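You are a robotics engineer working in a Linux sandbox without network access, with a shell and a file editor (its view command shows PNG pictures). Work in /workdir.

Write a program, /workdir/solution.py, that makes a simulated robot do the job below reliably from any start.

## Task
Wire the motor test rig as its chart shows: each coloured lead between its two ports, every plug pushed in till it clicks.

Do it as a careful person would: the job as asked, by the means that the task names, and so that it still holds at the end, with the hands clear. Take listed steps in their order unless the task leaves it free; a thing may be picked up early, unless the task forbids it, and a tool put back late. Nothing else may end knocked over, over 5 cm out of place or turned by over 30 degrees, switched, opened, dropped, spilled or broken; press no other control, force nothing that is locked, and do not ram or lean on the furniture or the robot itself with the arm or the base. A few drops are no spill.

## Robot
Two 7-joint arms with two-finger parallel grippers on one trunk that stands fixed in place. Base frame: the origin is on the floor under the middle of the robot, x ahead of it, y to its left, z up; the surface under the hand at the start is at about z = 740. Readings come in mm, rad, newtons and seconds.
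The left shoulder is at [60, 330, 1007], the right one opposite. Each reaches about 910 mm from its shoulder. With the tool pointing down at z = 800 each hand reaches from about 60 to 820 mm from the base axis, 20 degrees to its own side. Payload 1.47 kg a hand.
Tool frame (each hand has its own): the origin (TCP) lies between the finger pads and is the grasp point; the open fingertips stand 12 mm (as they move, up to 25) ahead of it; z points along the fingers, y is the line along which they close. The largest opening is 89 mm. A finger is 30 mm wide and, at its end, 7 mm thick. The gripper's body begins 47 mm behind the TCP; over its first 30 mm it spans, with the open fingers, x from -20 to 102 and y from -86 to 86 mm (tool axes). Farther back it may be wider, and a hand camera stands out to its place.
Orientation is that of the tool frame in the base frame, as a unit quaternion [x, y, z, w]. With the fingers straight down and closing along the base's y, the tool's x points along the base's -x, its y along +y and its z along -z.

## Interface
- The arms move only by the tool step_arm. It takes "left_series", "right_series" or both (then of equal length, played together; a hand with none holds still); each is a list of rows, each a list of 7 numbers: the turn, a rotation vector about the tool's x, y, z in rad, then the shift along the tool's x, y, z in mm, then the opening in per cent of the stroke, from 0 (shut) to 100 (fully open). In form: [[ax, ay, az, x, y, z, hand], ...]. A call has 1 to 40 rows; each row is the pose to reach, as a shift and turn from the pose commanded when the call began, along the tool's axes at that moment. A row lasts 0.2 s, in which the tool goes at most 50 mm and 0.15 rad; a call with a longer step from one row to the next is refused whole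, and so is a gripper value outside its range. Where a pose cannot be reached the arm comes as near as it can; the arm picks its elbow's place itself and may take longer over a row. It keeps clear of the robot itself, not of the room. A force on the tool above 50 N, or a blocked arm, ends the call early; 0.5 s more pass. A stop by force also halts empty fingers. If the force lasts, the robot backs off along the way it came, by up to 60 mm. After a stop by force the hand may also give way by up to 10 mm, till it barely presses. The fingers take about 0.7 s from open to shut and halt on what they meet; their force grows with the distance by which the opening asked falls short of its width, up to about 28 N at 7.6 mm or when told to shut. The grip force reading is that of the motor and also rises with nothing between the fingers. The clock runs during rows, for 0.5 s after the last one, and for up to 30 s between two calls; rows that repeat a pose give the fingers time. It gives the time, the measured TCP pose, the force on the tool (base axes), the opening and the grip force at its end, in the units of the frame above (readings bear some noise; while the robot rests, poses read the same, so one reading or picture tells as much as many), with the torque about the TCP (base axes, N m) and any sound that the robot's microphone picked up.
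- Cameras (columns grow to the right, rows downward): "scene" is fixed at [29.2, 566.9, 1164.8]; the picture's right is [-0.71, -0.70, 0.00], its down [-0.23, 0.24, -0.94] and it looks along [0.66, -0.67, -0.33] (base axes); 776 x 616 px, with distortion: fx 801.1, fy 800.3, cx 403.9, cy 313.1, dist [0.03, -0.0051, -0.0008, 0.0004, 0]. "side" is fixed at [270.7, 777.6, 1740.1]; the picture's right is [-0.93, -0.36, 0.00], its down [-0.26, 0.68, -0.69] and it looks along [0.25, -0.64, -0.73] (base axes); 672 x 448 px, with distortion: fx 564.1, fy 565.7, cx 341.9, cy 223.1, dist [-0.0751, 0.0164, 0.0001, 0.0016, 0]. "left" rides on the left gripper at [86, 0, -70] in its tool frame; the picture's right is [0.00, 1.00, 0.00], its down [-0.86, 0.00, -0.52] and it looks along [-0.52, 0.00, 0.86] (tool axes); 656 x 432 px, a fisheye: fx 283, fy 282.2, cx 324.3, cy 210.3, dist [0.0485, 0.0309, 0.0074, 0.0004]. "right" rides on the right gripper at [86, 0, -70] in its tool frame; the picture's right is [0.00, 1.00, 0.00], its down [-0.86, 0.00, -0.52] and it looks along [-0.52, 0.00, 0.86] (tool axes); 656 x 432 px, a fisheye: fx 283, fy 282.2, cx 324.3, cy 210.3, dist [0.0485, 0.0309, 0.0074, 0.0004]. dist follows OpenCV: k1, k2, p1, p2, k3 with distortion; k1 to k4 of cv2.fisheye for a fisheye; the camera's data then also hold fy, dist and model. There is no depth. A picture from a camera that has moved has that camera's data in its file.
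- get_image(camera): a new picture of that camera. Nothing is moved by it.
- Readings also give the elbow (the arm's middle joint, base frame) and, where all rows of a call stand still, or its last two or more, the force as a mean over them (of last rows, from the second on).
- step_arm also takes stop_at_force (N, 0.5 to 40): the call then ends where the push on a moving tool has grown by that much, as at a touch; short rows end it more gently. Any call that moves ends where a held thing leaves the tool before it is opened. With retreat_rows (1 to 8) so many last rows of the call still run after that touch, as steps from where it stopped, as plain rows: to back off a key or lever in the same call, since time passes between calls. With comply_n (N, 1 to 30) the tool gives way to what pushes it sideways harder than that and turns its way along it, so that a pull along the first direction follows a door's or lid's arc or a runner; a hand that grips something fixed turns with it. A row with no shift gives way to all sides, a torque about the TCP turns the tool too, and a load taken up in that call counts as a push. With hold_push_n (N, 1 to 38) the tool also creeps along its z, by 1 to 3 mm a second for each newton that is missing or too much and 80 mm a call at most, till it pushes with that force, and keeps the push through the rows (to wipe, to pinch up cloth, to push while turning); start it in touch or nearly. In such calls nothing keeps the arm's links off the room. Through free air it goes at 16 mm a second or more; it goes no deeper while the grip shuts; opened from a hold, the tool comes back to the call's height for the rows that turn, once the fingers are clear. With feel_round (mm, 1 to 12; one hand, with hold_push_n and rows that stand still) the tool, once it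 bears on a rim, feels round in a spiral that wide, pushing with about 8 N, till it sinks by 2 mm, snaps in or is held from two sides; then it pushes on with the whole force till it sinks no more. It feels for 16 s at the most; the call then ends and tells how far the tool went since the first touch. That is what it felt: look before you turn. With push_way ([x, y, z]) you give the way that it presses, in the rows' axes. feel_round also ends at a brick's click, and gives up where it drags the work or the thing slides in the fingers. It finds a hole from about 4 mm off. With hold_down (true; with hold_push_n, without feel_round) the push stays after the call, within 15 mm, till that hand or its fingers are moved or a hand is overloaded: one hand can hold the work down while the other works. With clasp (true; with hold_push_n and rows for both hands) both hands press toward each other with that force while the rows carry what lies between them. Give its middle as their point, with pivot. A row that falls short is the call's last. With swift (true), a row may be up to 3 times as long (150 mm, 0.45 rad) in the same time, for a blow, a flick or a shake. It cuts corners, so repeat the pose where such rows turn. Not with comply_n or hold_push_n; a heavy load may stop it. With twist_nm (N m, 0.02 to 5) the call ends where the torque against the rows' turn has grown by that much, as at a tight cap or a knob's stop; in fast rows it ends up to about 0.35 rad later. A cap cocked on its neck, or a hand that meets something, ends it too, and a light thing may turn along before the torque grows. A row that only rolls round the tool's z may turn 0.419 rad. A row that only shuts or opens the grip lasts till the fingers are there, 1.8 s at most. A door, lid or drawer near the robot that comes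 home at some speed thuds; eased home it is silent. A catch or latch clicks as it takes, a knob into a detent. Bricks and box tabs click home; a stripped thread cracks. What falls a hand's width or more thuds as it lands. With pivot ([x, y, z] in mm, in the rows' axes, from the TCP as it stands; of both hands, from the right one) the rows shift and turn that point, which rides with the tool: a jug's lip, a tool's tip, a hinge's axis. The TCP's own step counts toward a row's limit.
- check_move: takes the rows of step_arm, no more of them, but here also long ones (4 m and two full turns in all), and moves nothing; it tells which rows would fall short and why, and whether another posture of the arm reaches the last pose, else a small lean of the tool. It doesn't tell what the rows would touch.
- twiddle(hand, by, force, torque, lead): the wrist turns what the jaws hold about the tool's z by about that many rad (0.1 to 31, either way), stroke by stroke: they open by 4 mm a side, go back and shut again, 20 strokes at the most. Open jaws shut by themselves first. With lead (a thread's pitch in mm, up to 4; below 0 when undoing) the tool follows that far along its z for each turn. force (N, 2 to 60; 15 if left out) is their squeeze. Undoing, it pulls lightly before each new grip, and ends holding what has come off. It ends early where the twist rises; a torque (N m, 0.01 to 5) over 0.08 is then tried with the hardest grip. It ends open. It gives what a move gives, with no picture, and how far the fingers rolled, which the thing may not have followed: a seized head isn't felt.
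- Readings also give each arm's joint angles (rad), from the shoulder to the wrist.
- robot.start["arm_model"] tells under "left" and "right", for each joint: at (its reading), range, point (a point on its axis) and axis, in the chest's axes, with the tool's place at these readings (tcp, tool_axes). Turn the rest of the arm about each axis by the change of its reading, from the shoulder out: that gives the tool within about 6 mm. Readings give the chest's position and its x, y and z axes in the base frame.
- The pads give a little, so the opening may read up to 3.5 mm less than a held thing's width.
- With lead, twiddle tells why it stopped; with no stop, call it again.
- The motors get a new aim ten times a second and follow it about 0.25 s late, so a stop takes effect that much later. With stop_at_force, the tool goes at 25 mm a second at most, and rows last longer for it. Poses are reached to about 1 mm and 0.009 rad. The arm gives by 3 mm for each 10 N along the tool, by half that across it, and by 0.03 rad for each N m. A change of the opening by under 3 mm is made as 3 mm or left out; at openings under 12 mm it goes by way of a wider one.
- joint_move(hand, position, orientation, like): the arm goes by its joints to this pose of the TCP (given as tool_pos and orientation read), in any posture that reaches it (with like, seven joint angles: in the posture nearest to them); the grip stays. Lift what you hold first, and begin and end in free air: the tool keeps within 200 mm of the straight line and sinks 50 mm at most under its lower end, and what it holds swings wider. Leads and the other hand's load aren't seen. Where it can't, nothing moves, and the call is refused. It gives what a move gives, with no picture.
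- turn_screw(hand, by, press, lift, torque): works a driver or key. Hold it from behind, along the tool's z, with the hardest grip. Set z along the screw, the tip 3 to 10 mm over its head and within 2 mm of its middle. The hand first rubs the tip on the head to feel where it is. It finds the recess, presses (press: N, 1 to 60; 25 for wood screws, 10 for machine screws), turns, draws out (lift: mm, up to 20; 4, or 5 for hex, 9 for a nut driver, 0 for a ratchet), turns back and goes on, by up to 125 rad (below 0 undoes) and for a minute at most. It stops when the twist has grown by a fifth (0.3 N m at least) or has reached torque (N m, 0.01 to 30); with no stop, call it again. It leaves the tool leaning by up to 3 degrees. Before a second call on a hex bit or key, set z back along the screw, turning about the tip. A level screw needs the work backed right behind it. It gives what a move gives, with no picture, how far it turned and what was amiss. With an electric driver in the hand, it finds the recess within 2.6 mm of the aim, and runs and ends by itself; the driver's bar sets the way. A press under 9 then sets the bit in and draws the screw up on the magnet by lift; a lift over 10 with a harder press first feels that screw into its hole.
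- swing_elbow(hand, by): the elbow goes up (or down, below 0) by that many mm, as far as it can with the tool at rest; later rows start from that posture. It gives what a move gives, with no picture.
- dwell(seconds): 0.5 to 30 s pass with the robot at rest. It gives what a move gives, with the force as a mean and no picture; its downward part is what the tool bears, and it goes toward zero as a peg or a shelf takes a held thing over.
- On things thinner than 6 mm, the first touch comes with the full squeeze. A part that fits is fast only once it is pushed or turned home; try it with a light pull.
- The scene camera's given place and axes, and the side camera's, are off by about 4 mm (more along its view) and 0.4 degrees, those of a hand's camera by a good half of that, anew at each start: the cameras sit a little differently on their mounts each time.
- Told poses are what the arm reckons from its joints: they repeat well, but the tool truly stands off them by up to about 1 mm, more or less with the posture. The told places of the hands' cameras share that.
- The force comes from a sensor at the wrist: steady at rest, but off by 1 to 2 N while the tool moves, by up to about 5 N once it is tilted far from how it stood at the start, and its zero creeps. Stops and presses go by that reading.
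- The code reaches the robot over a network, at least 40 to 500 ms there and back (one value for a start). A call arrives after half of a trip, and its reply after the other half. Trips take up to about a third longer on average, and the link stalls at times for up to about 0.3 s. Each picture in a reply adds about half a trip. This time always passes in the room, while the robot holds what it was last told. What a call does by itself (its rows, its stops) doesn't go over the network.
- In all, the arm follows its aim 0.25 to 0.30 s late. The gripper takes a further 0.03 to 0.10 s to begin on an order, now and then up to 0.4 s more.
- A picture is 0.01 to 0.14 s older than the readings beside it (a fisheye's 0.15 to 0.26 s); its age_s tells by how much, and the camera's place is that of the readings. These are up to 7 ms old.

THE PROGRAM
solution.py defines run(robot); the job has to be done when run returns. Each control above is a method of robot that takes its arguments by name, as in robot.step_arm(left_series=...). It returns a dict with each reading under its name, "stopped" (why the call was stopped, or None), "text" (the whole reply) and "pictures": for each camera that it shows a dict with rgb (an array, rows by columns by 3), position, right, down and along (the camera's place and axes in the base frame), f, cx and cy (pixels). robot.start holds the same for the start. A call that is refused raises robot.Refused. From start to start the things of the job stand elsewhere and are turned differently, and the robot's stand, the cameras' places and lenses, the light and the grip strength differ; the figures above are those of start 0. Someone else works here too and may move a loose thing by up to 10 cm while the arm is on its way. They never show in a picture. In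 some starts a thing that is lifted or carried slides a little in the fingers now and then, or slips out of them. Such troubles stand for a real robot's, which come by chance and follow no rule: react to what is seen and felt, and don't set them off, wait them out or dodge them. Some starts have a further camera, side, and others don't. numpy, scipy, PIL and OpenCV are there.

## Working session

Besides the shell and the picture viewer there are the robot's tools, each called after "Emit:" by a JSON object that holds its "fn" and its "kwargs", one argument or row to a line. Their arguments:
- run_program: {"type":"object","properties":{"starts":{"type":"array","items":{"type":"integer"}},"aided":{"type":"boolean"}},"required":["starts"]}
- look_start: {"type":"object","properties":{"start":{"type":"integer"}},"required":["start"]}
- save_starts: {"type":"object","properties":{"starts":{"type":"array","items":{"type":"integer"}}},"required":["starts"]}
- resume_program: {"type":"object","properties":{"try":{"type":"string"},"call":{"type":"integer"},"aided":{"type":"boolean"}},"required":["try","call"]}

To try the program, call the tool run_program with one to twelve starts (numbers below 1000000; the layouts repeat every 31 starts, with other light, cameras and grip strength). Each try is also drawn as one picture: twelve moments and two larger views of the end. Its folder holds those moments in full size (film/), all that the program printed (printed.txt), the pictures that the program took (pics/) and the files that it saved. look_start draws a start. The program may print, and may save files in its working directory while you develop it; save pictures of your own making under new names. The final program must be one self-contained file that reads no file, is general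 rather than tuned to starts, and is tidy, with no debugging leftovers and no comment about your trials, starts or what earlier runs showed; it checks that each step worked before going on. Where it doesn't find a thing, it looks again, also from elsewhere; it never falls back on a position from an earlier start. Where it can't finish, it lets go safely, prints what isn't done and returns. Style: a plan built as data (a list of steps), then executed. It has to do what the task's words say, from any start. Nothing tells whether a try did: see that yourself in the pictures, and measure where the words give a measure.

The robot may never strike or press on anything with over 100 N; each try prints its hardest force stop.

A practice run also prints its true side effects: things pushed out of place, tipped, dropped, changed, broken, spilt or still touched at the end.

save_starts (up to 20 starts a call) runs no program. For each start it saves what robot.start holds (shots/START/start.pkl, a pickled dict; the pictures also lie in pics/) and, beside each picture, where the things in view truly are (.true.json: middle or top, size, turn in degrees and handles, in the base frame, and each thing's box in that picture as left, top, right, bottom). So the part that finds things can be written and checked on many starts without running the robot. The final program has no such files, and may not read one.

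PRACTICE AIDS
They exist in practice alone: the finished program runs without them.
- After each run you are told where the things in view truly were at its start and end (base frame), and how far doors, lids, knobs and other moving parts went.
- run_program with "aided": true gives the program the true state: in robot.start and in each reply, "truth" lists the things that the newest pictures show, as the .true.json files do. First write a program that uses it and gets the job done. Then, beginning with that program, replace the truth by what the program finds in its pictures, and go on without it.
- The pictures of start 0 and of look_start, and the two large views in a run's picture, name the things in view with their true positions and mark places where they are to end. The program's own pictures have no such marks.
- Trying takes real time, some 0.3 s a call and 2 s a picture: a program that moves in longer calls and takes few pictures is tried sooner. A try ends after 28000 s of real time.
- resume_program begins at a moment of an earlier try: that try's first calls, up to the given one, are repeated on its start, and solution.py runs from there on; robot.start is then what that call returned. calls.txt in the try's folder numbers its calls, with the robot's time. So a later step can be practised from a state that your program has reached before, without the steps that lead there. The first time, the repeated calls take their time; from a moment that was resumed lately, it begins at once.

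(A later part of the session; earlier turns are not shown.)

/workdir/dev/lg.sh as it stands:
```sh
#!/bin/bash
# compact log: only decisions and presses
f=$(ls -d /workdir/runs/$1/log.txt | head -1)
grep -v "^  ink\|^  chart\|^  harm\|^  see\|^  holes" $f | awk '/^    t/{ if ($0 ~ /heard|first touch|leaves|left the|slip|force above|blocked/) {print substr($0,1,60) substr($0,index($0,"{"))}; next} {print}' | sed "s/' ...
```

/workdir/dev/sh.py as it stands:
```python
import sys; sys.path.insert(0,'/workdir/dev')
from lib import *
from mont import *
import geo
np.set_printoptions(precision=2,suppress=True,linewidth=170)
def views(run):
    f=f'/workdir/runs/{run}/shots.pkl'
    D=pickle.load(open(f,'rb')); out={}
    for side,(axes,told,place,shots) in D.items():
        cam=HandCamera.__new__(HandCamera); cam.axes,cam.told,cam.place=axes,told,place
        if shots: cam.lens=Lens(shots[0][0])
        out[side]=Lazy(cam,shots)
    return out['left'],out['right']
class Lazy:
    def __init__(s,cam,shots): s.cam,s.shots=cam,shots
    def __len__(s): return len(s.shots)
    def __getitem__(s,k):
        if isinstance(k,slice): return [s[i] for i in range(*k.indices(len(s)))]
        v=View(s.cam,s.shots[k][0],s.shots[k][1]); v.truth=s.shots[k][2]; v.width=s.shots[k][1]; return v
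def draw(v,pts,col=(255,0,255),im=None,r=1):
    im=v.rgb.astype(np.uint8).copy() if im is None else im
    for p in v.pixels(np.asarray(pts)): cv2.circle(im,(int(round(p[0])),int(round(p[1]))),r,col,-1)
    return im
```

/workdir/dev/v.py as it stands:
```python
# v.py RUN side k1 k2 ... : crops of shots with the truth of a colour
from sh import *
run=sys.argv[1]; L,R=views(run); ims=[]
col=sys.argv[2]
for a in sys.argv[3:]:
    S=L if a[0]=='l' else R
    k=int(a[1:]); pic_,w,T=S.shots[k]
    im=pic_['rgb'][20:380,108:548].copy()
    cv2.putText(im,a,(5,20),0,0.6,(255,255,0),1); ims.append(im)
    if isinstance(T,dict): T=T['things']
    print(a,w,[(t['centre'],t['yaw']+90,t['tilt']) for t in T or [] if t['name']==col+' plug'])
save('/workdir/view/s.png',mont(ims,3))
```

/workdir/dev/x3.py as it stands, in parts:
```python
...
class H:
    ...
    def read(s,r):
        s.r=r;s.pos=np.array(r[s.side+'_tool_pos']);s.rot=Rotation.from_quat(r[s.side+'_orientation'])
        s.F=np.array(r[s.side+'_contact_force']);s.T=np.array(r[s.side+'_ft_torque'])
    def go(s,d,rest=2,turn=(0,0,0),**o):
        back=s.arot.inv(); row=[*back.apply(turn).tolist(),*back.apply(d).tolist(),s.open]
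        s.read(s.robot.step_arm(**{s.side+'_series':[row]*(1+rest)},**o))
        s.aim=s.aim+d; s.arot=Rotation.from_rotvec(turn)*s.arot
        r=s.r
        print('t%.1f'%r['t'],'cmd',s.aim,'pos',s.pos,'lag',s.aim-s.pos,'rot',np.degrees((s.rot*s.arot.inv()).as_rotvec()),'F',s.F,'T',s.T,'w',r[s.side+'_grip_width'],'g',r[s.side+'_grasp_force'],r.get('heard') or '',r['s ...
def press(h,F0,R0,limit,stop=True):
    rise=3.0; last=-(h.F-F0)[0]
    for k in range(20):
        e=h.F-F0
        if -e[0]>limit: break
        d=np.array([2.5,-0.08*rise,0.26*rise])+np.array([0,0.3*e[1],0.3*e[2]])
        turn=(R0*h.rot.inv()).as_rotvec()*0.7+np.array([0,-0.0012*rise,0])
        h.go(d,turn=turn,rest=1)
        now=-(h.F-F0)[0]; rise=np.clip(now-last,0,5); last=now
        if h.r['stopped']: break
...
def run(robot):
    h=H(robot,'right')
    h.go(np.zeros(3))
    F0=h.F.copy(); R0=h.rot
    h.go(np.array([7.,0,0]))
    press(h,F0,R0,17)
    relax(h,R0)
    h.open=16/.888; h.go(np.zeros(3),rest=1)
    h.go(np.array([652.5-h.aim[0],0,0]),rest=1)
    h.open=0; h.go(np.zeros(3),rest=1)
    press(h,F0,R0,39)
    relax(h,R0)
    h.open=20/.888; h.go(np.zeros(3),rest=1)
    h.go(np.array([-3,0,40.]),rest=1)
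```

```bash
cd /workdir; cut -c1-220 runs/020_start21/printed.txt
```

```text
t183.8 cmd [ 664.3 -110.   799.2] pos [ 664.2 -110.   799.3] lag [ 0.1  0.  -0.1] rot [0. 0. 0.] F [-0.5  0.5  0.2] T [-0.07 -0.06 -0.02] w 12.5 g 27.7  
t185.0 cmd [ 671.3 -110.   799.2] pos [ 671.  -110.5  799. ] lag [0.3 0.5 0.2] rot [-0.01  0.    0.11] F [-1.1  0.4  0. ] T [-0.05 -0.04 -0.01] w 12.5 g 27.5  
t186.1 cmd [ 673.8  -110.27  799.92] pos [ 672.3 -110.7  799.3] lag [1.5  0.43 0.62] rot [-0.02  0.44  0.19] F [-4.7  0.4 -0.1] T [-0.08 -0.01 -0.01] w 12.5 g 27.8  
t187.1 cmd [ 676.3  -110.59  800.77] pos [ 672.8 -110.5  799.3] lag [ 3.5  -0.09  1.47] rot [-0.15  0.74  0.38] F [-6.7  0.5 -0.1] T [-0.11  0.14 -0.02] w 12.5 g 28.0  
t188.2 cmd [ 678.8  -110.75  801.2 ] pos [ 673.8 -110.3  799.2] lag [ 5.   -0.45  2.  ] rot [0.02 0.84 0.21] F [-9.6  0.2 -0.3] T [-0.09  0.14 -0.04] w 12.5 g 27.8  
t189.3 cmd [ 681.3  -111.07  801.8 ] pos [ 674.4 -110.5  799.1] lag [ 6.9  -0.57  2.7 ] rot [0.21 0.92 0.26] F [-14.   -0.7   1.2] T [-0.11  0.15 -0.07] w 12.5 g 27.4  
t190.3 cmd [ 683.8  -111.78  803.24] pos [ 674.9 -110.6  799. ] lag [ 8.9  -1.18  4.24] rot [-0.01  1.15  0.58] F [-16.6  -0.1   0.9] T [-0.1   0.25 -0.04] w 12.5 g 28.1  
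t191.4 cmd [ 686.3  -112.17  804.13] pos [ 675.8 -110.2  799.3] lag [10.5  -1.97  4.83] rot [0.05 1.36 0.37] F [-20.6  -1.    1.9] T [-0.08  0.3  -0.07] w 12.5 g 27.6  
t192.5 cmd [ 675.8 -110.2  799.3] pos [ 675.7 -110.4  799.2] lag [0.1 0.2 0.1] rot [ 0.34 -0.23  0.03] F [ 2.4  2.1 -3.2] T [-0.06  0.    0.02] w 12.5 g 27.6  
t194.2 cmd [ 675.8 -110.2  799.3] pos [ 675.7 -110.4  799.2] lag [0.1 0.2 0.1] rot [ 0.34 -0.34  0.03] F [-0.8  0.7  0.8] T [-0.11 -0.08 -0.03] w 16.0 g 0.0  
t196.1 cmd [ 652.5 -110.2  799.3] pos [ 652.5 -110.4  799.3] lag [0.  0.2 0. ] rot [ 0.11 -0.11  0.01] F [-0.8  0.7  0.4] T [-0.11 -0.11 -0.02] w 16.0 g 0.1  
t197.3 cmd [ 652.5 -110.2  799.3] pos [ 652.5 -110.4  799.1] lag [0.  0.2 0.2] rot [-0.   -0.11  0.  ] F [-0.7  0.7  0.3] T [-0.11 -0.11 -0.02] w 7.2 g 28.1  
t198.4 cmd [ 655.   -110.38  800.11] pos [ 652.6 -110.3  799.3] lag [ 2.4  -0.08  0.81] rot [ 0.    0.36 -0.  ] F [-6.4  0.   1.2] T [-0.11 -0.04 -0.05] w 7.2 g 29.1  
t199.4 cmd [ 657.5  -110.93  801.71] pos [ 652.8 -110.   798.7] lag [ 4.7  -0.93  3.01] rot [-0.01  0.75  0.11] F [-10.2   0.3   0.3] T [-0.15  0.08 -0.06] w 7.2 g 27.8  
t200.5 cmd [ 660.   -111.29  802.73] pos [ 653.8 -109.7  799.3] lag [ 6.2  -1.59  3.43] rot [-0.03  1.09  0.31] F [-12.2  -0.7   2.3] T [-0.14  0.13 -0.08] w 0.0 g 11.5  
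t201.6 cmd [ 662.5  -111.81  803.88] pos [ 654.1 -109.5  799.5] lag [ 8.4  -2.31  4.38] rot [-0.05  1.55  0.58] F [-15.7   0.2   0.4] T [-0.14  0.25 -0.04] w 0.0 g 21.9  
t202.6 cmd [ 665.   -112.18  804.85] pos [ 653.9 -109.3  799.4] lag [11.1  -2.88  5.45] rot [-0.26  1.57  0.46] F [-19.9   0.3   0.9] T [-0.17  0.41 -0.08] w 0.0 g 21.9  
t203.7 cmd [ 667.5  -112.58  806.15] pos [ 654.1 -109.2  799.5] lag [13.4  -3.38  6.65] rot [-0.42  2.01  0.44] F [-25.8  -0.7   2.1] T [-0.19  0.46 -0.09] w 0.0 g 21.5  
t204.7 cmd [ 670.   -113.34  808.02] pos [ 654.3 -109.2  799.6] lag [15.7  -4.14  8.42] rot [-0.34  2.55  0.34] F [-29.3  -0.7   1.6] T [-0.2   0.62 -0.06] w 0.0 g 22.2  
t205.8 cmd [ 672.5  -113.98  809.35] pos [ 654.4 -109.2  799.7] lag [18.1  -4.78  9.65] rot [-0.52  2.96  0.82] F [-33.2  -0.6   1.6] T [-0.16  0.62 -0.07] w 0.0 g 22.1  
t206.8 cmd [ 675.   -114.62  810.78] pos [ 654.4 -109.   799.8] lag [20.6  -5.62 10.98] rot [-0.58  3.4   0.79] F [-37.9  -0.7   2.6] T [-0.16  0.66 -0.07] w 0.0 g 21.8  
t207.9 cmd [ 677.5  -115.36  812.73] pos [ 654.3 -109.   799.7] lag [23.2  -6.36 13.03] rot [-0.56  3.42  0.87] F [-38.5   0.    2.6] T [-0.1   0.71 -0.04] w 0.0 g 22.0  
t209.0 cmd [ 680.   -115.56  813.6 ] pos [ 654.4 -109.   799.7] lag [25.6  -6.56 13.9 ] rot [-0.57  3.42  1.07] F [-39.3   0.1   3.7] T [-0.1   0.69 -0.05] w 0.0 g 21.3  
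t210.0 cmd [ 682.5  -115.74  814.86] pos [ 654.6 -109.   799.7] lag [27.9  -6.74 15.16] rot [-0.34  3.74  1.14] F [-41.5   0.3   5.6] T [-0.11  0.7  -0.03] w 0.0 g 21.7  
t211.1 cmd [ 654.6 -109.   799.7] pos [ 653.9 -109.3  800.7] lag [ 0.7  0.3 -1. ] rot [-0.12 -0.11  0.1 ] F [-4.4 -0.6  2.5] T [-0.13 -0.03 -0.03] w 0.0 g 22.0  
t212.8 cmd [ 654.6 -109.   799.7] pos [ 653.8 -109.3  800.8] lag [ 0.8  0.3 -1.1] rot [-0.02 -0.23  0.23] F [-0.7  0.7  0. ] T [-0.11 -0.1  -0.03] w 20.0 g 0.1  
t214.6 cmd [ 651.6 -109.   839.7] pos [ 651.6 -109.6  840. ] lag [ 0.   0.6 -0.3] rot [-0.02 -0.23  0.23] F [-0.4  0.4  0.3] T [-0.06 -0.05 -0.01] w 20.0 g 0.0  
```

```bash
cd /workdir; sed -i 's/h.go(np.array(\[652.5-h.aim\[0\],0,0\]),rest=1)/h.go(np.array([652.5-h.aim[0],0,-8]),rest=1)/; s/press(h,F0,R0,39)/press(h,F0,R0,36)/' dev/x3.py; cp dev/x3.py solution.py
```

```text
(no output)
```

Emit:
{"fn": "resume_program", "kwargs": {
  "try": "017_start21",
  "call": 118,
  "aided": true
}}

```text
start 21: the program ran to its end; ended at 213 s after 26 calls; force stops 0; side effects: none; picture: runs/021_start21/film.png
truly, at the start (base frame, mm): yellow lead middle [496.0, 110.0, 744.0]; yellow plug middle [611.0, 134.0, 746.0], turned -86.0 degrees; yellow plug middle [595.0, 81.0, 747.0], turned -85.0 degrees; red lead middle [540.0, 271.0, 743.0]; red plug middle [649.0, 279.0, 746.0], turned -101.0 degrees; red plug middle [639.0, 224.0, 746.0], turned -101.0 degrees; black lead middle [513.0, -151.0, 743.0]; black plug middle [613.0, -105.0, 746.0], turned -80.0 degrees; black plug middle [623.0, -160.0, 746.0], turned -80.0 degrees; blue lead middle [511.0, -261.0, 743.0]; blue plug middle [608.0, -204.0, 746.0], turned -74.0 degrees; blue plug middle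 [623.0, -258.0, 746.0], turned -74.0 degrees; white lead middle [529.0, 34.0, 744.0]; white plug middle [633.0, 3.0, 746.0], turned -118.0 degrees; white plug middle [610.0, -40.0, 746.0], turned -123.0 degrees; saddle middle [512.0, 415.0, 769.0], turned -90.0 degrees
truly, at the end (base frame, mm): yellow lead middle [586.0, 173.0, 759.0]; yellow plug middle [692.0, 205.0, 778.0], turned -90.0 degrees; yellow plug middle [693.0, 138.0, 777.0], turned -89.0 degrees; red lead middle [540.0, 271.0, 743.0]; red plug middle [649.0, 279.0, 746.0], turned -101.0 degrees; red plug middle [639.0, 224.0, 746.0], turned -101.0 degrees; black lead middle [591.0, -28.0, 758.0]; black plug middle [691.0, 52.0, 777.0], turned -89.0 degrees; black plug middle [686.0, -111.0, 776.0], turned -91.0 degrees; blue lead middle [511.0, -261.0, 743.0]; blue plug middle [608.0, -204.0, 746.0], turned -74.0 degrees; blue plug middle [623.0, -258.0, 746.0], turned -74.0 degrees; white lead middle [574.0, 80.0, 745.0]; white plug middle [640.0, 5.0, 746.0], turned -152.0 degrees; white plug middle [607.0, -31.0, 746.0], turned -150.0 degrees; saddle middle [512.0, 415.0, 769.0], turned -90.0 degrees
md [ 652.5 -110.2  791.3] pos [ 652.8 -110.8  791.3] lag [-0.3  0.6  0. ] rot [-0. -0.  0.] F [-0.2  0.8  0.1] T [-0.1  -0.01 -0.01] w 7.7 g 28.1  
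t198.4 cmd [ 655.   -110.35  792.05] pos [ 652.8 -110.4  791.2] lag [2.2  0.05 0.85] rot [0.23 0.21 0.02] F [-6.2  0.1  0.8] T [-0.1  -0.06 -0.05] w 7.2 g 29.1  
t199.4 cmd [ 657.5  -110.87  793.53] pos [ 653.1 -110.3  791. ] lag [ 4.4  -0.57  2.53] rot [0.15 0.55 0.13] F [-11.3   0.2   1.3] T [-0.14 -0.06 -0.07] w 7.2 g 27.8  
t200.5 cmd [ 660.   -111.36  795.16] pos [ 653.2 -110.1  791.2] lag [ 6.8  -1.26  3.96] rot [-0.11  1.13  0.41] F [-15.5  -0.5   1.2] T [-0.07  0.06 -0.07] w 7.2 g 28.3  
t201.6 cmd [ 662.5  -112.    796.55] pos [ 653.2 -109.9  791.1] lag [ 9.3  -2.1   5.45] rot [-0.15  1.46  0.42] F [-17.2   0.4  -0.5] T [-0.09  0.2  -0.04] w 7.2 g 27.8  
t202.6 cmd [ 665.   -112.16  796.78] pos [ 653.8 -109.6  790. ] lag [11.2  -2.56  6.78] rot [-0.1   1.43  0.28] F [-18.4   0.8  -1.5] T [-0.11  0.29 -0.07] w 7.7 g 27.8  
t203.7 cmd [ 667.5  -112.17  796.59] pos [ 655.1 -109.7  789.6] lag [12.4  -2.47  6.99] rot [-0.2   1.55  0.08] F [-23.4  -0.6   0. ] T [-0.13  0.27 -0.11] w 7.7 g 28.2  
t204.7 cmd [ 670.   -112.9   797.83] pos [ 655.4 -109.8  789.1] lag [14.6  -3.1   8.73] rot [-0.2   1.89  0.38] F [-25.7  -0.1  -1.3] T [-0.11  0.38 -0.11] w 7.7 g 28.1  
t205.8 cmd [ 672.5  -113.26  797.97] pos [ 655.7 -109.7  789. ] lag [16.8  -3.56  8.97] rot [-0.31  2.29  0.41] F [-31.3  -1.5   1.2] T [-0.12  0.37 -0.15] w 7.7 g 27.5  
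t206.8 cmd [ 675.   -114.26  799.57] pos [ 655.8 -109.8  788.8] lag [19.2  -4.46 10.77] rot [-0.28  2.91  0.5 ] F [-34.8  -0.1   0.2] T [-0.12  0.35 -0.11] w 7.7 g 27.3  
t207.9 cmd [ 677.5  -114.72  800.48] pos [ 655.9 -110.2  788.4] lag [21.6  -4.52 12.08] rot [-0.18  3.16  0.59] F [-36.5  -0.4   0.8] T [-0.1   0.38 -0.12] w 7.7 g 28.0  
t209.0 cmd [ 680.   -115.13  801.11] pos [ 656.1 -110.1  787.5] lag [23.9  -5.03 13.61] rot [-0.23  3.25  0.77] F [-38.5  -0.2   2.5] T [-0.07  0.35 -0.11] w 7.7 g 27.8  
t210.0 cmd [ 656.1 -110.1  787.5] pos [ 656.1 -110.3  787.8] lag [ 0.   0.2 -0.3] rot [0.1  0.24 0.24] F [-2.   1.6  0. ] T [-0.05  0.09 -0.03] w 7.2 g 28.2  
t211.3 cmd [ 656.1 -110.1  787.5] pos [ 656.7 -111.2  788. ] lag [-0.6  1.1 -0.5] rot [ 0.45 -0.12  0.15] F [-1.   0.6  0. ] T [-0.08 -0.15 -0.01] w 20.0 g 0.0  
t212.5 cmd [ 653.1 -110.1  827.5] pos [ 653.6 -110.2  828.3] lag [-0.5  0.1 -0.8] rot [ 0.45 -0.12  0.15] F [-0.6  0.1  0.1] T [-0.02 -0.09  0.  ] w 20.0 g 0.1
```

```bash
cd /workdir; cut -c1-220 runs/021_start21/printed.txt | tail -n +9
```

```text
t192.5 cmd [ 675.8 -110.2  799.3] pos [ 675.7 -110.4  799.2] lag [0.1 0.2 0.1] rot [ 0.34 -0.23  0.03] F [ 2.4  2.1 -3.2] T [-0.06  0.    0.02] w 12.5 g 27.6  
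t194.2 cmd [ 675.8 -110.2  799.3] pos [ 675.7 -110.4  799.2] lag [0.1 0.2 0.1] rot [ 0.34 -0.34  0.03] F [-0.8  0.7  0.8] T [-0.11 -0.08 -0.03] w 16.0 g 0.0  
t196.1 cmd [ 652.5 -110.2  791.3] pos [ 652.8 -110.8  791.4] lag [-0.3  0.6 -0.1] rot [-0. -0.  0.] F [-0.2  0.7  0.2] T [-0.11  0.   -0.02] w 16.0 g 0.1  
t197.3 cmd [ 652.5 -110.2  791.3] pos [ 652.8 -110.8  791.3] lag [-0.3  0.6  0. ] rot [-0. -0.  0.] F [-0.2  0.8  0.1] T [-0.1  -0.01 -0.01] w 7.7 g 28.1  
t198.4 cmd [ 655.   -110.35  792.05] pos [ 652.8 -110.4  791.2] lag [2.2  0.05 0.85] rot [0.23 0.21 0.02] F [-6.2  0.1  0.8] T [-0.1  -0.06 -0.05] w 7.2 g 29.1  
t199.4 cmd [ 657.5  -110.87  793.53] pos [ 653.1 -110.3  791. ] lag [ 4.4  -0.57  2.53] rot [0.15 0.55 0.13] F [-11.3   0.2   1.3] T [-0.14 -0.06 -0.07] w 7.2 g 27.8  
t200.5 cmd [ 660.   -111.36  795.16] pos [ 653.2 -110.1  791.2] lag [ 6.8  -1.26  3.96] rot [-0.11  1.13  0.41] F [-15.5  -0.5   1.2] T [-0.07  0.06 -0.07] w 7.2 g 28.3  
t201.6 cmd [ 662.5  -112.    796.55] pos [ 653.2 -109.9  791.1] lag [ 9.3  -2.1   5.45] rot [-0.15  1.46  0.42] F [-17.2   0.4  -0.5] T [-0.09  0.2  -0.04] w 7.2 g 27.8  
t202.6 cmd [ 665.   -112.16  796.78] pos [ 653.8 -109.6  790. ] lag [11.2  -2.56  6.78] rot [-0.1   1.43  0.28] F [-18.4   0.8  -1.5] T [-0.11  0.29 -0.07] w 7.7 g 27.8  
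t203.7 cmd [ 667.5  -112.17  796.59] pos [ 655.1 -109.7  789.6] lag [12.4  -2.47  6.99] rot [-0.2   1.55  0.08] F [-23.4  -0.6   0. ] T [-0.13  0.27 -0.11] w 7.7 g 28.2  
t204.7 cmd [ 670.   -112.9   797.83] pos [ 655.4 -109.8  789.1] lag [14.6  -3.1   8.73] rot [-0.2   1.89  0.38] F [-25.7  -0.1  -1.3] T [-0.11  0.38 -0.11] w 7.7 g 28.1  
t205.8 cmd [ 672.5  -113.26  797.97] pos [ 655.7 -109.7  789. ] lag [16.8  -3.56  8.97] rot [-0.31  2.29  0.41] F [-31.3  -1.5   1.2] T [-0.12  0.37 -0.15] w 7.7 g 27.5  
t206.8 cmd [ 675.   -114.26  799.57] pos [ 655.8 -109.8  788.8] lag [19.2  -4.46 10.77] rot [-0.28  2.91  0.5 ] F [-34.8  -0.1   0.2] T [-0.12  0.35 -0.11] w 7.7 g 27.3  
t207.9 cmd [ 677.5  -114.72  800.48] pos [ 655.9 -110.2  788.4] lag [21.6  -4.52 12.08] rot [-0.18  3.16  0.59] F [-36.5  -0.4   0.8] T [-0.1   0.38 -0.12] w 7.7 g 28.0  
t209.0 cmd [ 680.   -115.13  801.11] pos [ 656.1 -110.1  787.5] lag [23.9  -5.03 13.61] rot [-0.23  3.25  0.77] F [-38.5  -0.2   2.5] T [-0.07  0.35 -0.11] w 7.7 g 27.8  
t210.0 cmd [ 656.1 -110.1  787.5] pos [ 656.1 -110.3  787.8] lag [ 0.   0.2 -0.3] rot [0.1  0.24 0.24] F [-2.   1.6  0. ] T [-0.05  0.09 -0.03] w 7.2 g 28.2  
t211.3 cmd [ 656.1 -110.1  787.5] pos [ 656.7 -111.2  788. ] lag [-0.6  1.1 -0.5] rot [ 0.45 -0.12  0.15] F [-1.   0.6  0. ] T [-0.08 -0.15 -0.01] w 20.0 g 0.0  
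t212.5 cmd [ 653.1 -110.1  827.5] pos [ 653.6 -110.2  828.3] lag [-0.5  0.1 -0.8] rot [ 0.45 -0.12  0.15] F [-0.6  0.1  0.1] T [-0.02 -0.09  0.  ] w 20.0 g 0.1  
```

```bash
cd /workdir; python - <<'EOF'
s=open('dev/x3.py').read()
s=s[:s.index('def press(')]+'''def press(h,F0,R0,limit,line=None):
    rise=3.0; last=-(h.F-F0)[0]
    for k in range(20):
        e=h.F-F0
        if -e[0]>limit: break
        d=np.array([2.5,-0.08*rise,0.26*rise])
        d[1:]+= 0.3*e[1:] if line is None else (line-h.pos)[1:]*0.8+0.1*e[1:]
        turn=(R0*h.rot.inv()).as_rotvec()*0.7+np.array([0,-0.0012*rise,0])
        h.go(d,turn=turn,rest=1)
        now=-(h.F-F0)[0]; rise=np.clip(now-last,0,5); last=now
        if h.r['stopped']: break
def relax(h,R0):
    h.go(h.pos-h.aim,turn=(R0*h.arot.inv()).as_rotvec(),rest=1)
def run(robot):
    h=H(robot,'right')
    h.go(np.zeros(3))
    F0=h.F.copy(); R0=h.rot
    h.go(np.array([7.,0,0]))
    press(h,F0,R0,17)
    relax(h,R0)
    h.open=16/.888; h.go(np.zeros(3),rest=1)
    h.go(np.array([652.5-h.aim[0],0,-8]),rest=1)
    h.open=0; h.go(np.zeros(3),rest=1)
    for k in range(4): h.go(np.array([0,0,1.5]),rest=1)
    h.go(np.array([0,0,-3]),rest=1)
    press(h,F0,R0,36,h.pos.copy())
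    relax(h,R0)
    h.open=20/.888; h.go(np.zeros(3),rest=1)
    h.go(np.array([-3,0,40.]),rest=1)
'''
open('dev/x3.py','w').write(s)
EOF
cp dev/x3.py solution.py
```

```text
(no output)
```

Emit:
{"fn": "resume_program", "kwargs": {
  "try": "017_start21",
  "call": 118,
  "aided": true
}}

```text
start 21: the program ran to its end; ended at 223 s after 35 calls; force stops 0; side effects: none; picture: runs/022_start21/film.png
truly, at the start (base frame, mm): yellow lead middle [496.0, 110.0, 744.0]; yellow plug middle [611.0, 134.0, 746.0], turned -86.0 degrees; yellow plug middle [595.0, 81.0, 747.0], turned -85.0 degrees; red lead middle [540.0, 271.0, 743.0]; red plug middle [649.0, 279.0, 746.0], turned -101.0 degrees; red plug middle [639.0, 224.0, 746.0], turned -101.0 degrees; black lead middle [513.0, -151.0, 743.0]; black plug middle [613.0, -105.0, 746.0], turned -80.0 degrees; black plug middle [623.0, -160.0, 746.0], turned -80.0 degrees; blue lead middle [511.0, -261.0, 743.0]; blue plug middle [608.0, -204.0, 746.0], turned -74.0 degrees; blue plug middle [623.0, -258.0, 746.0], turned -74.0 degrees; white lead middle [529.0, 34.0, 744.0]; white plug middle [633.0, 3.0, 746.0], turned -118.0 degrees; white plug middle [610.0, -40.0, 746.0], turned -123.0 degrees; saddle middle [512.0, 415.0, 769.0], turned -90.0 degrees
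truly, at the end (base frame, mm): yellow lead middle [586.0, 173.0, 759.0]; yellow plug middle [692.0, 205.0, 778.0], turned -90.0 degrees; yellow plug middle [693.0, 138.0, 777.0], turned -89.0 degrees; red lead middle [540.0, 271.0, 743.0]; red plug middle [649.0, 279.0, 746.0], turned -101.0 degrees; red plug middle [639.0, 224.0, 746.0], turned -101.0 degrees; black lead middle [578.0, -10.0, 751.0]; black plug middle [691.0, 52.0, 777.0], turned -89.0 degrees; black plug middle [659.0, -115.0, 746.0], turned -121.0 degrees; blue lead middle [511.0, -261.0, 743.0]; blue plug middle [608.0, -204.0, 746.0], turned -74.0 degrees; blue plug middle [623.0, -258.0, 746.0], turned -74.0 degrees; white lead middle [574.0, 80.0, 745.0]; white plug middle [640.0, 5.0, 746.0], turned -152.0 degrees; white plug middle [607.0, -31.0, 746.0], turned -150.0 degrees; saddle middle [512.0, 415.0, 769.0], turned -90.0 degrees
[-0.14  0.15 -0.05] w 7.2 g 27.7  
t207.9 cmd [ 665.   -113.02  801.15] pos [ 654.2 -110.   795. ] lag [10.8  -3.02  6.15] rot [-0.15  1.84  0.39] F [-21.    1.2  -0.2] T [-0.15  0.22 -0.06] w 7.2 g 27.8  
t209.0 cmd [ 667.5  -113.55  802.08] pos [ 657.5 -110.6  794.8] lag [10.   -2.95  7.28] rot [-0.04  1.63  0.75] F [-18.8   1.1  -1.9] T [-0.08  0.3   0.  ] w 7.2 g 28.0 snap 
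t210.0 cmd [ 670.   -113.41  802.35] pos [ 658.4 -110.2  795.2] lag [11.6  -3.21  7.15] rot [-0.27  1.51  0.5 ] F [-19.6   1.1  -2.1] T [-0.08  0.34  0.01] w 7.2 g 27.5  
t211.1 cmd [ 672.5  -113.65  802.49] pos [ 658.7 -110.1  795.2] lag [13.8  -3.55  7.29] rot [-0.18  1.87  0.32] F [-25.9   0.2   0.1] T [-0.07  0.32 -0.02] w 7.2 g 28.0  
t212.2 cmd [ 675.   -114.4   803.94] pos [ 658.9 -110.4  794.9] lag [16.1  -4.    9.04] rot [-0.11  2.6   0.74] F [-30.6   0.1  -0.8] T [-0.15  0.35 -0.07] w 7.2 g 27.4  
t213.2 cmd [ 677.5  -114.9   805.46] pos [ 659.  -110.2  794. ] lag [18.5  -4.7  11.46] rot [-0.35  2.9   0.49] F [-33.9  -0.2  -1.7] T [-0.12  0.41 -0.05] w 7.2 g 27.9  
t214.3 cmd [ 680.   -115.47  807.25] pos [ 659.1 -110.5  793.5] lag [20.9  -4.97 13.75] rot [-0.43  3.1   0.76] F [-33.9   1.   -2.3] T [-0.11  0.41  0.  ] w 7.2 g 28.2  
t215.3 cmd [ 682.5  -115.42  808.52] pos [ 659.3 -110.6  793.1] lag [23.2  -4.82 15.42] rot [-0.51  3.33  0.91] F [-34.4   1.1  -1.7] T [-0.12  0.43  0.01] w 7.2 g 27.9  
t216.4 cmd [ 685.   -115.32  810.3 ] pos [ 659.4 -110.6  793.1] lag [25.6  -4.72 17.2 ] rot [-0.59  3.54  0.95] F [-35.5   0.9  -0.9] T [-0.11  0.53  0.02] w 7.2 g 28.0  
t217.4 cmd [ 687.5  -115.29  812.31] pos [ 659.4 -110.7  793.2] lag [28.1  -4.59 19.11] rot [-0.67  4.01  1.03] F [-36.5   1.5   0.2] T [-0.09  0.44  0.01] w 7.2 g 28.1  
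t219.0 cmd [ 690.   -115.11  814.33] pos [ 659.4 -110.6  793. ] lag [30.6  -4.51 21.33] rot [-0.87  4.4   1.09] F [-3.5 -0.1  1.8] T [-0.07 -0.03 -0.01] w 7.2 g 27.7  stopped in row 2 (right hand): the arm was blocked; the commanded pose is now the measured one
t220.2 cmd [ 659.4 -110.6  793. ] pos [ 627.9 -106.4  773.5] lag [31.5 -4.2 19.5] rot [-0.77  4.14  1.07] F [-0.3  0.6  0.2] T [-0.09 -0.05 -0.01] w 7.2 g 28.2 pop 
t221.5 cmd [ 659.4 -110.6  793. ] pos [ 628.  -106.7  773.6] lag [31.4 -3.9 19.4] rot [-0.77  4.26  1.07] F [-0.2  0.5  0. ] T [-0.08 -0.04 -0.01] w 20.0 g 0.1  
t222.5 cmd [ 656.4 -110.6  833. ] pos [ 628.5 -106.2  813.8] lag [27.9 -4.4 19.2] rot [-0.76  4.14  0.96] F [-0.6  0.7  0.4] T [-0.11 -0.07 -0.01] w 20.0 g 0.1
```

```bash
cd /workdir; cut -c1-220 runs/022_start21/printed.txt | sed -n 11,18p
```

```text
t196.1 cmd [ 652.5 -110.2  791.3] pos [ 652.8 -110.8  791.4] lag [-0.3  0.6 -0.1] rot [-0. -0.  0.] F [-0.2  0.7  0.2] T [-0.11  0.   -0.02] w 16.0 g 0.1  
t197.3 cmd [ 652.5 -110.2  791.3] pos [ 652.8 -110.8  791.3] lag [-0.3  0.6  0. ] rot [-0. -0.  0.] F [-0.2  0.8  0.1] T [-0.1  -0.01 -0.01] w 7.7 g 28.1  
t198.4 cmd [ 652.5 -110.2  792.8] pos [ 653.  -110.9  792.4] lag [-0.5  0.7  0.4] rot [-0.01  0.24  0.11] F [ 0.9  1.3 -2.5] T [-0.09  0.07  0.01] w 7.7 g 28.1  
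t199.4 cmd [ 652.5 -110.2  794.3] pos [ 653.  -110.8  793.5] lag [-0.5  0.6  0.8] rot [ 0.    0.24 -0.  ] F [ 0.   1.3 -2.7] T [-0.1   0.06  0.  ] w 7.2 g 27.8  
t200.5 cmd [ 652.5 -110.2  795.8] pos [ 652.9 -110.6  795.3] lag [-0.4  0.4  0.5] rot [ 0.    0.24 -0.  ] F [-0.2  1.4 -2.6] T [-0.13  0.06  0.01] w 7.2 g 27.5  
t201.6 cmd [ 652.5 -110.2  797.3] pos [ 652.9 -110.6  795.7] lag [-0.4  0.4  1.6] rot [-0.01  0.35  0.11] F [ 0.1  1.3 -3.9] T [-0.12  0.07  0.01] w 7.2 g 28.1  
t202.6 cmd [ 652.5 -110.2  794.3] pos [ 652.8 -110.5  795.4] lag [-0.3  0.3 -1.1] rot [-0. -0.  0.] F [-2.5  0.2  0.8] T [-0.08 -0.06 -0.05] w 7.2 g 28.2  
t203.7 cmd [ 655.   -110.47  795.14] pos [ 652.7 -110.2  794.8] lag [ 2.3  -0.27  0.34] rot [0.23 0.09 0.02] F [-7.4 -0.2  1.6] T [-0.07 -0.08 -0.05] w 7.2 g 27.4  
```

```bash
cd /workdir; grep -rho "commanded pose now lies on the.*" runs/*/printed.txt runs/*/log.txt | sort | uniq -c | sort -rn | head -5; grep -rh "held thing left" runs/*/log.txt | head -3; grep -h "went since" runs/017_*/log.txt | cut -c1-260; for s in 2 9 19; do echo "#### $s"; dev/lg.sh 017_start$s | grep -v "^  push\|^  port\|snap" ; done
```

```text
    230 commanded pose now lies on the 
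      1 commanded pose now lies on the row's line, as far along as the tool got [] {"left joints allow a turn about the tool's z of": [0.698, -6.283], 'stopped in row 15 (left hand)': "the force on the tool changed by as much as was asked; the commanded pose now lies on the row's line, as far along as the tool got"}
      1 commanded pose now lies on the row's line, as far along as the tool got [] {"left joints allow a turn about the tool's z of": [0.698, -6.283], 'stopped in row 14 (left hand)': "the force on the tool changed by as much as was asked; the commanded pose now lies on the row's line, as far along as the tool got"}
      1 commanded pose now lies on the row's line, as far along as the tool got [] {"left joints allow a turn about the tool's z of": [0.698, -6.283], 'stopped in row 13 (left hand)': "the force on the tool changed by as much as was asked; the commanded pose now lies on the row's line, as far along as the tool got"}
      1 commanded pose now lies on the row's line, as far along as the tool got [] {"left joints allow a turn about the tool's z of": [0.698, -6.283], 'stopped in row 12 (left hand)': "the force on the tool changed by as much as was asked; the commanded pose now lies on the row's line, as far along as the tool got"}
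    t768 r [ 499.3 -100.8  837.7] y-79 w0.0 F[-0.2  1.3  0.1] q[-0.   2.1] gap116  the held thing left the tool; the commanded pose is now the measured one 
    t1263 r [ 556.7 -168.7  818.3] y18 w0.0 F[-0.3  0.4 -0.4] q[0. 0.] gap78  the held thing left the tool; the commanded pose is now the measured one 
    t317 r [ 673.3 -154.7  796.5] y0 w12.3 F[-2.1 -0.3  0.5] q[0.  0.4] gap96  it sank and bears again, or is held from two sides; the commanded pose is now the measure {'the right tool went since the first touch': [6.7, -3.8, -4.1]}
    t2193 l [678.1 -50.9 799.1] y0 w12.0 F[-0.8  0.3 -0.5] q[-0.2  0.5] gap999  it sank and bears again, or is held from two sides; the commanded pose is now the measure {'the left tool went since the first touch': [5.6, 3.6, -0.8]}
#### 2
== find_rig []
== survey ['left']
== survey ['right']
== study []
  ('yellow', 'black', 'blue', 'white', 'red')
== wire ['yellow']
  next yellow plug at (627, 102, 746), yaw -17 m0.71 r30 l5 port 0 
  next yellow plug at (613, 50, 746), yaw -39 m0.70 r30 l9 port 1 
== wire ['black']
  next black plug at (564, -137, 746), yaw 8 m0.52 r30 l13 port 6 unable
  next black plug at (564, -137, 746), yaw 8 m0.56 r30 r5 port 6 
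    t167 r [ 615.9 -106.4  848.7] y0 w19.6 F[-0.1  0.   0.1]{'heard': 'thud'}
  next black plug at (619, -111, 746), yaw 41 m0.65 r21 r11 port 6 
  next black plug at (559, -54, 746), yaw 46 m0.65 r11 l14 port 3 
  tug at 64 open 22 move [-70.  75.] gap 22 cost 183 to black plug at (528, -66, 746), yaw 9 m0.00
  next black plug at (461, -17, 746), yaw 89 m0.79 r30 l15 port 3 
  next black plug at (461, -17, 746), yaw 88 m0.80 r28 l16 port 3 
== wire ['blue']
  next blue plug at (576, -209, 746), yaw -4 m0.73 r30 r15 port 7 
    t317 r [ 673.3 -154.7  796.5] y0 w12.3 F[-2.1 -0.3  0.5]{went: [6.7, -3.8, -4.1]}
  next blue plug at (624, -149, 746), yaw -9 m0.74 r30 r21 port 7 
  next blue plug at (574, -259, 746), yaw -47 m0.70 r30 r25 port 8 
== wire ['white']
  next white plug at (639, -27, 746), yaw 8 m0.75 r30 r29 port 5 
  next white plug at (644, -85, 746), yaw 11 m0.74 r12 r33 port 9 unable
  tug at 64 open 14 move [-130.  -30.] gap 34 cost 32 to white plug at (513, -105, 746), yaw 11 m0.00
  next white plug at (507, -120, 746), yaw -42 m0.67 r30 r34 port 9 
  next white plug at (507, -120, 746), yaw -42 m0.76 r30 r35 port 9 
== wire ['red']
  next red plug at (635, 195, 746), yaw -1 m0.76 r10 l22 port 4 
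  tug at 120 open 22 move [-200.  -60.] gap 39 cost 90 to red plug at (432, 171, 746), yaw 12 m0.00
  next red plug at (433, 160, 746), yaw 12 m0.76 r30 l23 port 4 
  next red plug at (458, 208, 746), yaw 103 m0.76 r30 l27 port 2 
  next red plug at (458, 208, 746), yaw 103 m0.77 r30 l28 port 2 
== inspect []
== withdraw []
All five leads are plugged in as the chart shows.
#### 9
== find_rig []
== survey ['left']
== survey ['right']
== study []
  ('yellow', 'black', 'blue', 'white', 'red')
== wire ['yellow']
  next yellow plug at (642, 55, 746), yaw 9 m0.72 r30 l5 port 0 
  next yellow plug at (653, 3, 746), yaw -29 m0.73 r30 l11 port 1 
== wire ['black']
  next black plug at (624, -153, 746), yaw -5 m0.58 r30 r5 port 3 
  next black plug at (594, -175, 746), yaw -55 m0.82 r30 r9 port 6 
== wire ['blue']
  next blue plug at (663, -320, 746), yaw 9 m0.73 r30 r13 port 7 
  next blue plug at (673, -372, 746), yaw -26 m0.71 r30 r17 port 8 
== wire ['white']
  next white plug at (636, -64, 746), yaw -10 m0.74 r30 r21 port 9 
  next white plug at (633, -29, 746), yaw 70 m0.72 r27 r25 port 5 
== wire ['red']
  next red plug at (646, 144, 746), yaw 24 m0.75 r10 l15 port 4 
  tug at 8 open 18 move [-80.  60.] gap 28 cost -18 to red plug at (566, 204, 746), yaw 24 m0.00
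  next red plug at (623, 195, 746), yaw 24 m0.70 r24 l16 port 4 
  next red plug at (622, 195, 746), yaw 25 m0.75 r30 l17 port 4 
  next red plug at (559, 181, 746), yaw 79 m0.78 r10 l21 port 2 
  tug at 32 open 22 move [10. 90.] gap 28 cost 30 to red plug at (564, 207, 746), yaw 74 m0.00
  next red plug at (557, 266, 746), yaw 90 m0.68 r30 l22 port 2 
  next red plug at (557, 266, 746), yaw 90 m0.79 r30 l23 port 2 
== inspect []
== withdraw []
All five leads are plugged in as the chart shows.
#### 19
== find_rig []
== survey ['left']
== survey ['right']
== study []
  ('yellow', 'blue', 'black', 'white', 'red')
== wire ['yellow']
  next yellow plug at (613, 88, 746), yaw -9 m0.72 r30 l5 port 0 
  next yellow plug at (607, 35, 746), yaw -47 m0.71 r30 l9 port 1 
== wire ['blue']
  next blue plug at (542, -195, 746), yaw 11 m0.73 r30 r5 port 8 
  next blue plug at (518, -106, 746), yaw 68 m0.77 r30 r11 port 7 
== wire ['black']
  next black plug at (614, -93, 746), yaw -4 m0.43 r29 l13 port 3 
  next black plug at (632, 48, 746), yaw 6 m0.51 r30 l19 port 3 
  next black plug at (614, -143, 746), yaw -49 m0.78 r10 r15 port 6 
  tug at 8 open 22 move [ 0. 30.] gap 28 cost -72 to black plug at (614, -113, 746), yaw -49 m0.00
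  next black plug at (614, -112, 746), yaw -53 m0.81 r30 r16 port 6 
== wire ['white']
  next white plug at (646, -57, 746), yaw 0 m0.76 r30 r20 port 9 
  next white plug at (665, 7, 746), yaw 56 m0.73 r30 r25 port 5 
Trying again: the fingers met something beside the white plug at (665, 7, 746), yaw 56 m0.73
  next white plug at (665, 7, 746), yaw 57 m0.74 r30 r26 port 5 
  tug at 16 open 22 move [-20. -15.] gap 40 cost -79 to white plug at (645, -8, 746), yaw 57 m0.00
  next white plug at (648, -10, 746), yaw 54 m0.74 r30 r27 port 5 
== wire ['red']
  next red plug at (666, 221, 746), yaw 17 m0.75 r10 l25 port 4 unable
  tug at 160 open 22 move [-260.  -15.] gap 39 cost 132 to red plug at (416, 184, 746), yaw 5 m0.00
  next red plug at (666, 221, 746), yaw 18 m0.76 r10 l26 port 4 unable
  tug at 160 open 22 move [-260.    0.] gap 37 cost 252 to red plug at (417, 190, 746), yaw 3 m0.00
  next red plug at (666, 221, 746), yaw 18 m0.75 r10 l27 port 4 unable
  tug at 160 open 22 move [-250.  -45.] gap 37 cost 371 to red plug at (424, 171, 746), yaw 11 m0.00
  next red plug at (666, 221, 746), yaw 17 m0.75 r10 l28 port 4 unable
  tug at 104 open 13 move [-250.  -30.] gap 40 cost 410 to red plug at (420, 171, 746), yaw 8 m0.00
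  next red plug at (651, 219, 746), yaw 19 m0.74 r10 l29 port 4 
Trying again: the fingers met something beside the red plug at (651, 219, 746), yaw 19 m0.74
  next red plug at (651, 218, 746), yaw 20 m0.75 r13 l30 port 4 
  tug at 160 open 22 move [-260.  -15.] gap 40 cost 133 to red plug at (404, 187, 746), yaw 5 m0.00
  next red plug at (390, 120, 746), yaw -4 m0.77 r30 l31 port 4 
  next red plug at (390, 120, 746), yaw -4 m0.77 r30 l32 port 4 
  next red plug at (416, 211, 746), yaw 125 m0.78 r30 r31 port 2 unable
  next red plug at (418, 210, 746), yaw 125 m0.77 r30 l36 port 2 
  next red plug at (632, 93, 746), yaw 5 m0.75 r30 l42 port 2 
== inspect []
== withdraw []
All five leads are plugged in as the chart shows.
```

```bash
cd /workdir; f=runs/017_start19/log.txt; n=$(grep -n "next red plug at (666, 221, 746), yaw 17 m0.75 r10 l25" $f | cut -d: -f1); sed -n "$n,+78p" $f | cut -c1-170; cd dev; python v.py 017_start19 red l25 l26 l28 l30
```

```text
  next red plug at (666, 221, 746), yaw 17 m0.75 r10 l25 port 4 unable
  tug at 160 open 22 move [-260.  -15.] gap 39 cost 132 to red plug at (416, 184, 746), yaw 5 m0.00
    t616 l [492.7 182.  850.1] y-49 w88.3 F[0.1 0.  0.3] q[ 0.1 -0.5] gap999  
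    t618 l [492.9 183.  829.3] y-49 w12.4 F[-0.1 -0.2  0.2] q[ 0.1 -0.5] gap999  
    t620 l [493.1 182.2 779.6] y-49 w12.4 F[ 0.  -0.3  0. ] q[ 0.  -0.5] gap999  
    t621 l [493.1 182.4 779.8] y-49 w22.4 F[0.2 0.  0. ] q[ 0.  -0.5] gap999  
    t623 l [493.5 182.2 770.5] y-49 w22.4 F[-0.5  0.4  2. ] q[ 0.  -0.5] gap999  the force on the tool changed by as much as was asked; the commanded pose now lies on the
    t625 l [493.5 182.3 769.8] y-49 w0.0 F[0. 0. 0.] q[ 0.  -0.5] gap999  
    t626 l [492.8 183.6 779.2] y-49 w0.0 F[ 0.1 -0.2 -0.2] q[ 0.  -0.5] gap999  
    t628 l [492.9 183.5 779.2] y-49 w20.0 F[-0.2 -0.1 -0.3] q[ 0.  -0.5] gap999  
    t630 l [489.4 182.9 850.5] y-49 w20.0 F[-0.2 -0.1 -0.1] q[ 0.  -0.5] gap999  
    t631 l [489.8 183.1 857.8] y-49 w88.8 F[ 0.  -0.1 -0.2] q[ 0.  -0.5] gap999  
    t633 l [587.6 216.6 849.2] y0 w88.8 F[ 0.6 -0.1  0.3] q[0.  0.3] gap999  
  see ['red plug at (666, 221, 746), yaw 18 m0.76 r10', 'red plug at (649, 274, 746), yaw 17 m0.69 r30'] unseen 0
  next red plug at (666, 221, 746), yaw 18 m0.76 r10 l26 port 4 unable
  tug at 160 open 22 move [-260.    0.] gap 37 cost 252 to red plug at (417, 190, 746), yaw 3 m0.00
    t637 l [492.7 182.4 850. ] y-49 w88.8 F[0.1 0.1 0.2] q[ 0.  -0.5] gap999  
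    t639 l [493.1 182.4 830. ] y-49 w12.7 F[ 0.  -0.4  0.1] q[ 0.  -0.5] gap999  
    t640 l [493.3 182.4 779.5] y-49 w12.7 F[-0.1  0.   0.2] q[ 0.  -0.5] gap999  
    t642 l [493.2 182.5 779.7] y-49 w21.6 F[0.2 0.  0. ] q[ 0.  -0.5] gap999  
    t644 l [493.7 182.5 770.4] y-49 w21.6 F[-0.5  0.4  2.1] q[ 0.  -0.5] gap999  the force on the tool changed by as much as was asked; the commanded pose now lies on the
    t646 l [493.2 182.3 769.9] y-49 w0.0 F[0.1 0.1 0.2] q[ 0.  -0.5] gap999  
    t647 l [493.4 182.3 779. ] y-49 w0.0 F[ 0.1 -0.1  0.3] q[ 0.  -0.5] gap999  
    t649 l [493.5 182.3 778.9] y-49 w20.0 F[ 0.  -0.1  0.3] q[ 0.  -0.5] gap999  
    t651 l [490.1 182.3 849.4] y-49 w20.0 F[ 0.  -0.4 -0.2] q[ 0.  -0.5] gap999  
    t652 l [490.3 182.1 857.9] y-49 w88.8 F[ 0.1 -0.1 -0.1] q[ 0.  -0.5] gap999  
    t655 l [588.2 216.3 849.6] y-0 w88.8 F[ 0.4 -0.2  0.4] q[-0.   0.3] gap999  
  see ['red plug at (666, 221, 746), yaw 18 m0.75 r10', 'red plug at (649, 274, 746), yaw 18 m0.70 r30'] unseen 0
  next red plug at (666, 221, 746), yaw 18 m0.75 r10 l27 port 4 unable
  tug at 160 open 22 move [-250.  -45.] gap 37 cost 371 to red plug at (424, 171, 746), yaw 11 m0.00
    t658 l [493.  182.2 849.6] y-49 w88.8 F[ 0.1  0.1 -0.1] q[ 0.  -0.5] gap999  
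    t660 l [493.2 182.5 830.2] y-49 w12.7 F[0.2 0.  0. ] q[ 0.  -0.5] gap999  
    t662 l [493.4 182.6 779.8] y-49 w12.7 F[-0.3 -0.1  0.2] q[ 0.  -0.5] gap999  
    t663 l [493.2 182.6 779.9] y-49 w21.6 F[-0.2  0.  -0.1] q[ 0.  -0.5] gap999  
    t666 l [493.9 182.1 770.3] y-49 w21.6 F[-0.2  0.5  1.4] q[ 0.  -0.5] gap999  the force on the tool changed by as much as was asked; the commanded pose now lies on the
    t667 l [493.8 182.1 770.2] y-49 w0.0 F[0.3 0.  0. ] q[ 0.  -0.5] gap999  
    t668 l [492.2 182.3 778.9] y-49 w0.0 F[ 0.1 -0.2  0.1] q[ 0.  -0.5] gap999  
    t670 l [492.2 182.4 778.8] y-49 w20.0 F[ 0.1 -0.2  0. ] q[ 0.  -0.5] gap999  
    t672 l [488.9 183.1 849.6] y-49 w20.0 F[0.1 0.1 0.1] q[ 0.1 -0.5] gap999  
    t674 l [489.1 183.1 857.3] y-49 w88.8 F[0.3 0.  0. ] q[ 0.1 -0.5] gap999  
    t676 l [588.  216.4 850.1] y0 w88.8 F[0.9 0.1 0.3] q[0.  0.3] gap999  
  see ['red plug at (666, 221, 746), yaw 17 m0.75 r10', 'red plug at (649, 274, 746), yaw 18 m0.70 r30'] unseen 0
  next red plug at (666, 221, 746), yaw 17 m0.75 r10 l28 port 4 unable
  tug at 104 open 13 move [-250.  -30.] gap 40 cost 410 to red plug at (420, 171, 746), yaw 8 m0.00
    t679 l [544.2 183.6 850.2] y15 w88.8 F[0.3 0.2 0.4] q[0.  0.6] gap999  
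    t681 l [543.6 184.  829.4] y15 w12.7 F[ 0.2 -0.1  0.2] q[0.  0.6] gap999  
    t683 l [543.7 184.  779.4] y15 w12.7 F[ 0.1 -0.2 -0.3] q[0.  0.6] gap999  
    t684 l [543.9 183.9 779.8] y15 w12.7 F[-0.1  0.1 -0.2] q[0.  0.6] gap999  
    t687 l [543.9 184.1 765.4] y15 w12.4 F[-0.1  0.1  0.4] q[0.  0.6] gap999  the force on the tool changed by as much as was asked; the commanded pose now lies on the 
    t688 l [543.9 184.  765.3] y15 w3.5 F[0.  0.  0.2] q[0.  0.6] gap999  
    t690 l [543.9 184.  779.2] y15 w3.5 F[-0.2 -0.2 -0.1] q[0.  0.6] gap999  
    t692 l [530.  181.1 779.5] y15 w3.5 F[ 1.3  0.  -0.1] q[0.  0.6] gap999  the force on the tool changed by as much as was asked; the commanded pose now lies on the 
    t694 l [530.5 181.2 779.6] y15 w19.2 F[2.4 0.2 0.1] q[0.  0.6] gap999  
    t696 l [532.6 183.4 849.5] y16 w19.7 F[15.2  0.1 -5.8] q[0.  0.6] gap999  
    t697 l [539.  184.8 855.2] y16 w64.8 F[ 32.4  -1.3 -17.1] q[0.  0.6] gap999  
    t699 l [586.7 216.2 849.3] y-0 w89.1 F[0.9 0.4 0. ] q[-0.   0.3] gap999  
  see ['red plug at (651, 219, 746), yaw 19 m0.74 r10', 'red plug at (649, 274, 746), yaw 18 m0.69 r30'] unseen 0
  next red plug at (651, 219, 746), yaw 19 m0.74 r10 l29 port 4 
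    t702 l [639.9 214.7 849.9] y19 w88.8 F[0.2 0.4 0.2] q[-0.   0.7] gap999  
    t704 l [640.1 214.7 829.7] y19 w12.7 F[0.5 0.4 0.2] q[-0.   0.7] gap999  
    t706 l [640.6 214.9 784.1] y19 w12.7 F[0.4 0.2 3.5] q[-0.   0.7] gap999  
    t707 l [639.8 214.6 783. ] y19 w15.7 F[0.1 0.6 2.5] q[-0.   0.7] gap999  
    t710 l [640.1 214.8 772.3] y19 w15.7 F[-0.3  0.6  2.3] q[-0.   0.7] gap999  the force on the tool changed by as much as was asked; the commanded pose now lies on the 
Trying again: the fingers met something beside the red plug at (651, 219, 746), yaw 19 m0.74
    t711 l [639.9 215.3 772.7] y20 w19.2 F[-0.7  1.8  1.5] q[-0.   0.7] gap999  
    t713 l [637.7 214.5 850. ] y19 w19.7 F[0.7 0.4 0.1] q[-0.   0.7] gap999  
    t714 l [637.4 214.7 857.7] y19 w88.3 F[0.8 0.1 0.4] q[-0.   0.7] gap999  
    t716 l [572.5 214.7 850.4] y0 w88.3 F[0.5 0.  0.2] q[0.  0.4] gap999  
  see ['red plug at (651, 218, 746), yaw 20 m0.75 r13', 'red plug at (649, 274, 746), yaw 18 m0.68 r30'] unseen 0
  next red plug at (651, 218, 746), yaw 20 m0.75 r13 l30 port 4 
  tug at 160 open 22 move [-260.  -15.] gap 40 cost 133 to red plug at (404, 187, 746), yaw 5 m0.00
    t720 l [481.3 187.8 849.5] y-64 w88.3 F[-0.1  0.1 -0.1] q[ 0.1 -0.8] gap999  
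    t722 l [481.  187.3 829.9] y-64 w11.9 F[-0.1  0.1  0. ] q[ 0.1 -0.8] gap999  
    t723 l [481.3 187.7 779.8] y-64 w11.9 F[0.1 0.  0.1] q[ 0.1 -0.7] gap999  
    t725 l [481.1 187.4 779.9] y-64 w21.9 F[0.2 0.2 0.3] q[ 0.1 -0.7] gap999  
    t728 l [481.4 187.9 765.3] y-64 w21.9 F[0.1 0.  0.1] q[ 0.1 -0.7] gap999  the force on the tool changed by as much as was asked; the commanded pose now lies on the 
    t729 l [481.4 187.9 765.3] y-64 w3.5 F[ 0.2  0.1 -0.1] q[ 0.1 -0.7] gap999  
    t731 l [480.1 188.2 779.3] y-64 w3.5 F[ 0.   0.1 -0.1] q[ 0.1 -0.8] gap999  
    t740 l [284.4 176.8 779. ] y-64 w3.5 F[0.2 0.1 0. ] q[ 0.3 -0.6] gap999  
l25 88.3 [([645.0, 275.0, 746.0], 17.0, 90), ([662.0, 221.0, 746.0], 17.0, 90)]
l26 88.8 [([645.0, 275.0, 746.0], 17.0, 90), ([662.0, 221.0, 746.0], 17.0, 90)]
l28 88.8 [([645.0, 275.0, 746.0], 17.0, 90), ([662.0, 221.0, 746.0], 17.0, 90)]
l30 88.3 [([645.0, 275.0, 746.0], 17.0, 90), ([647.0, 219.0, 746.0], 20.0, 90)]
```

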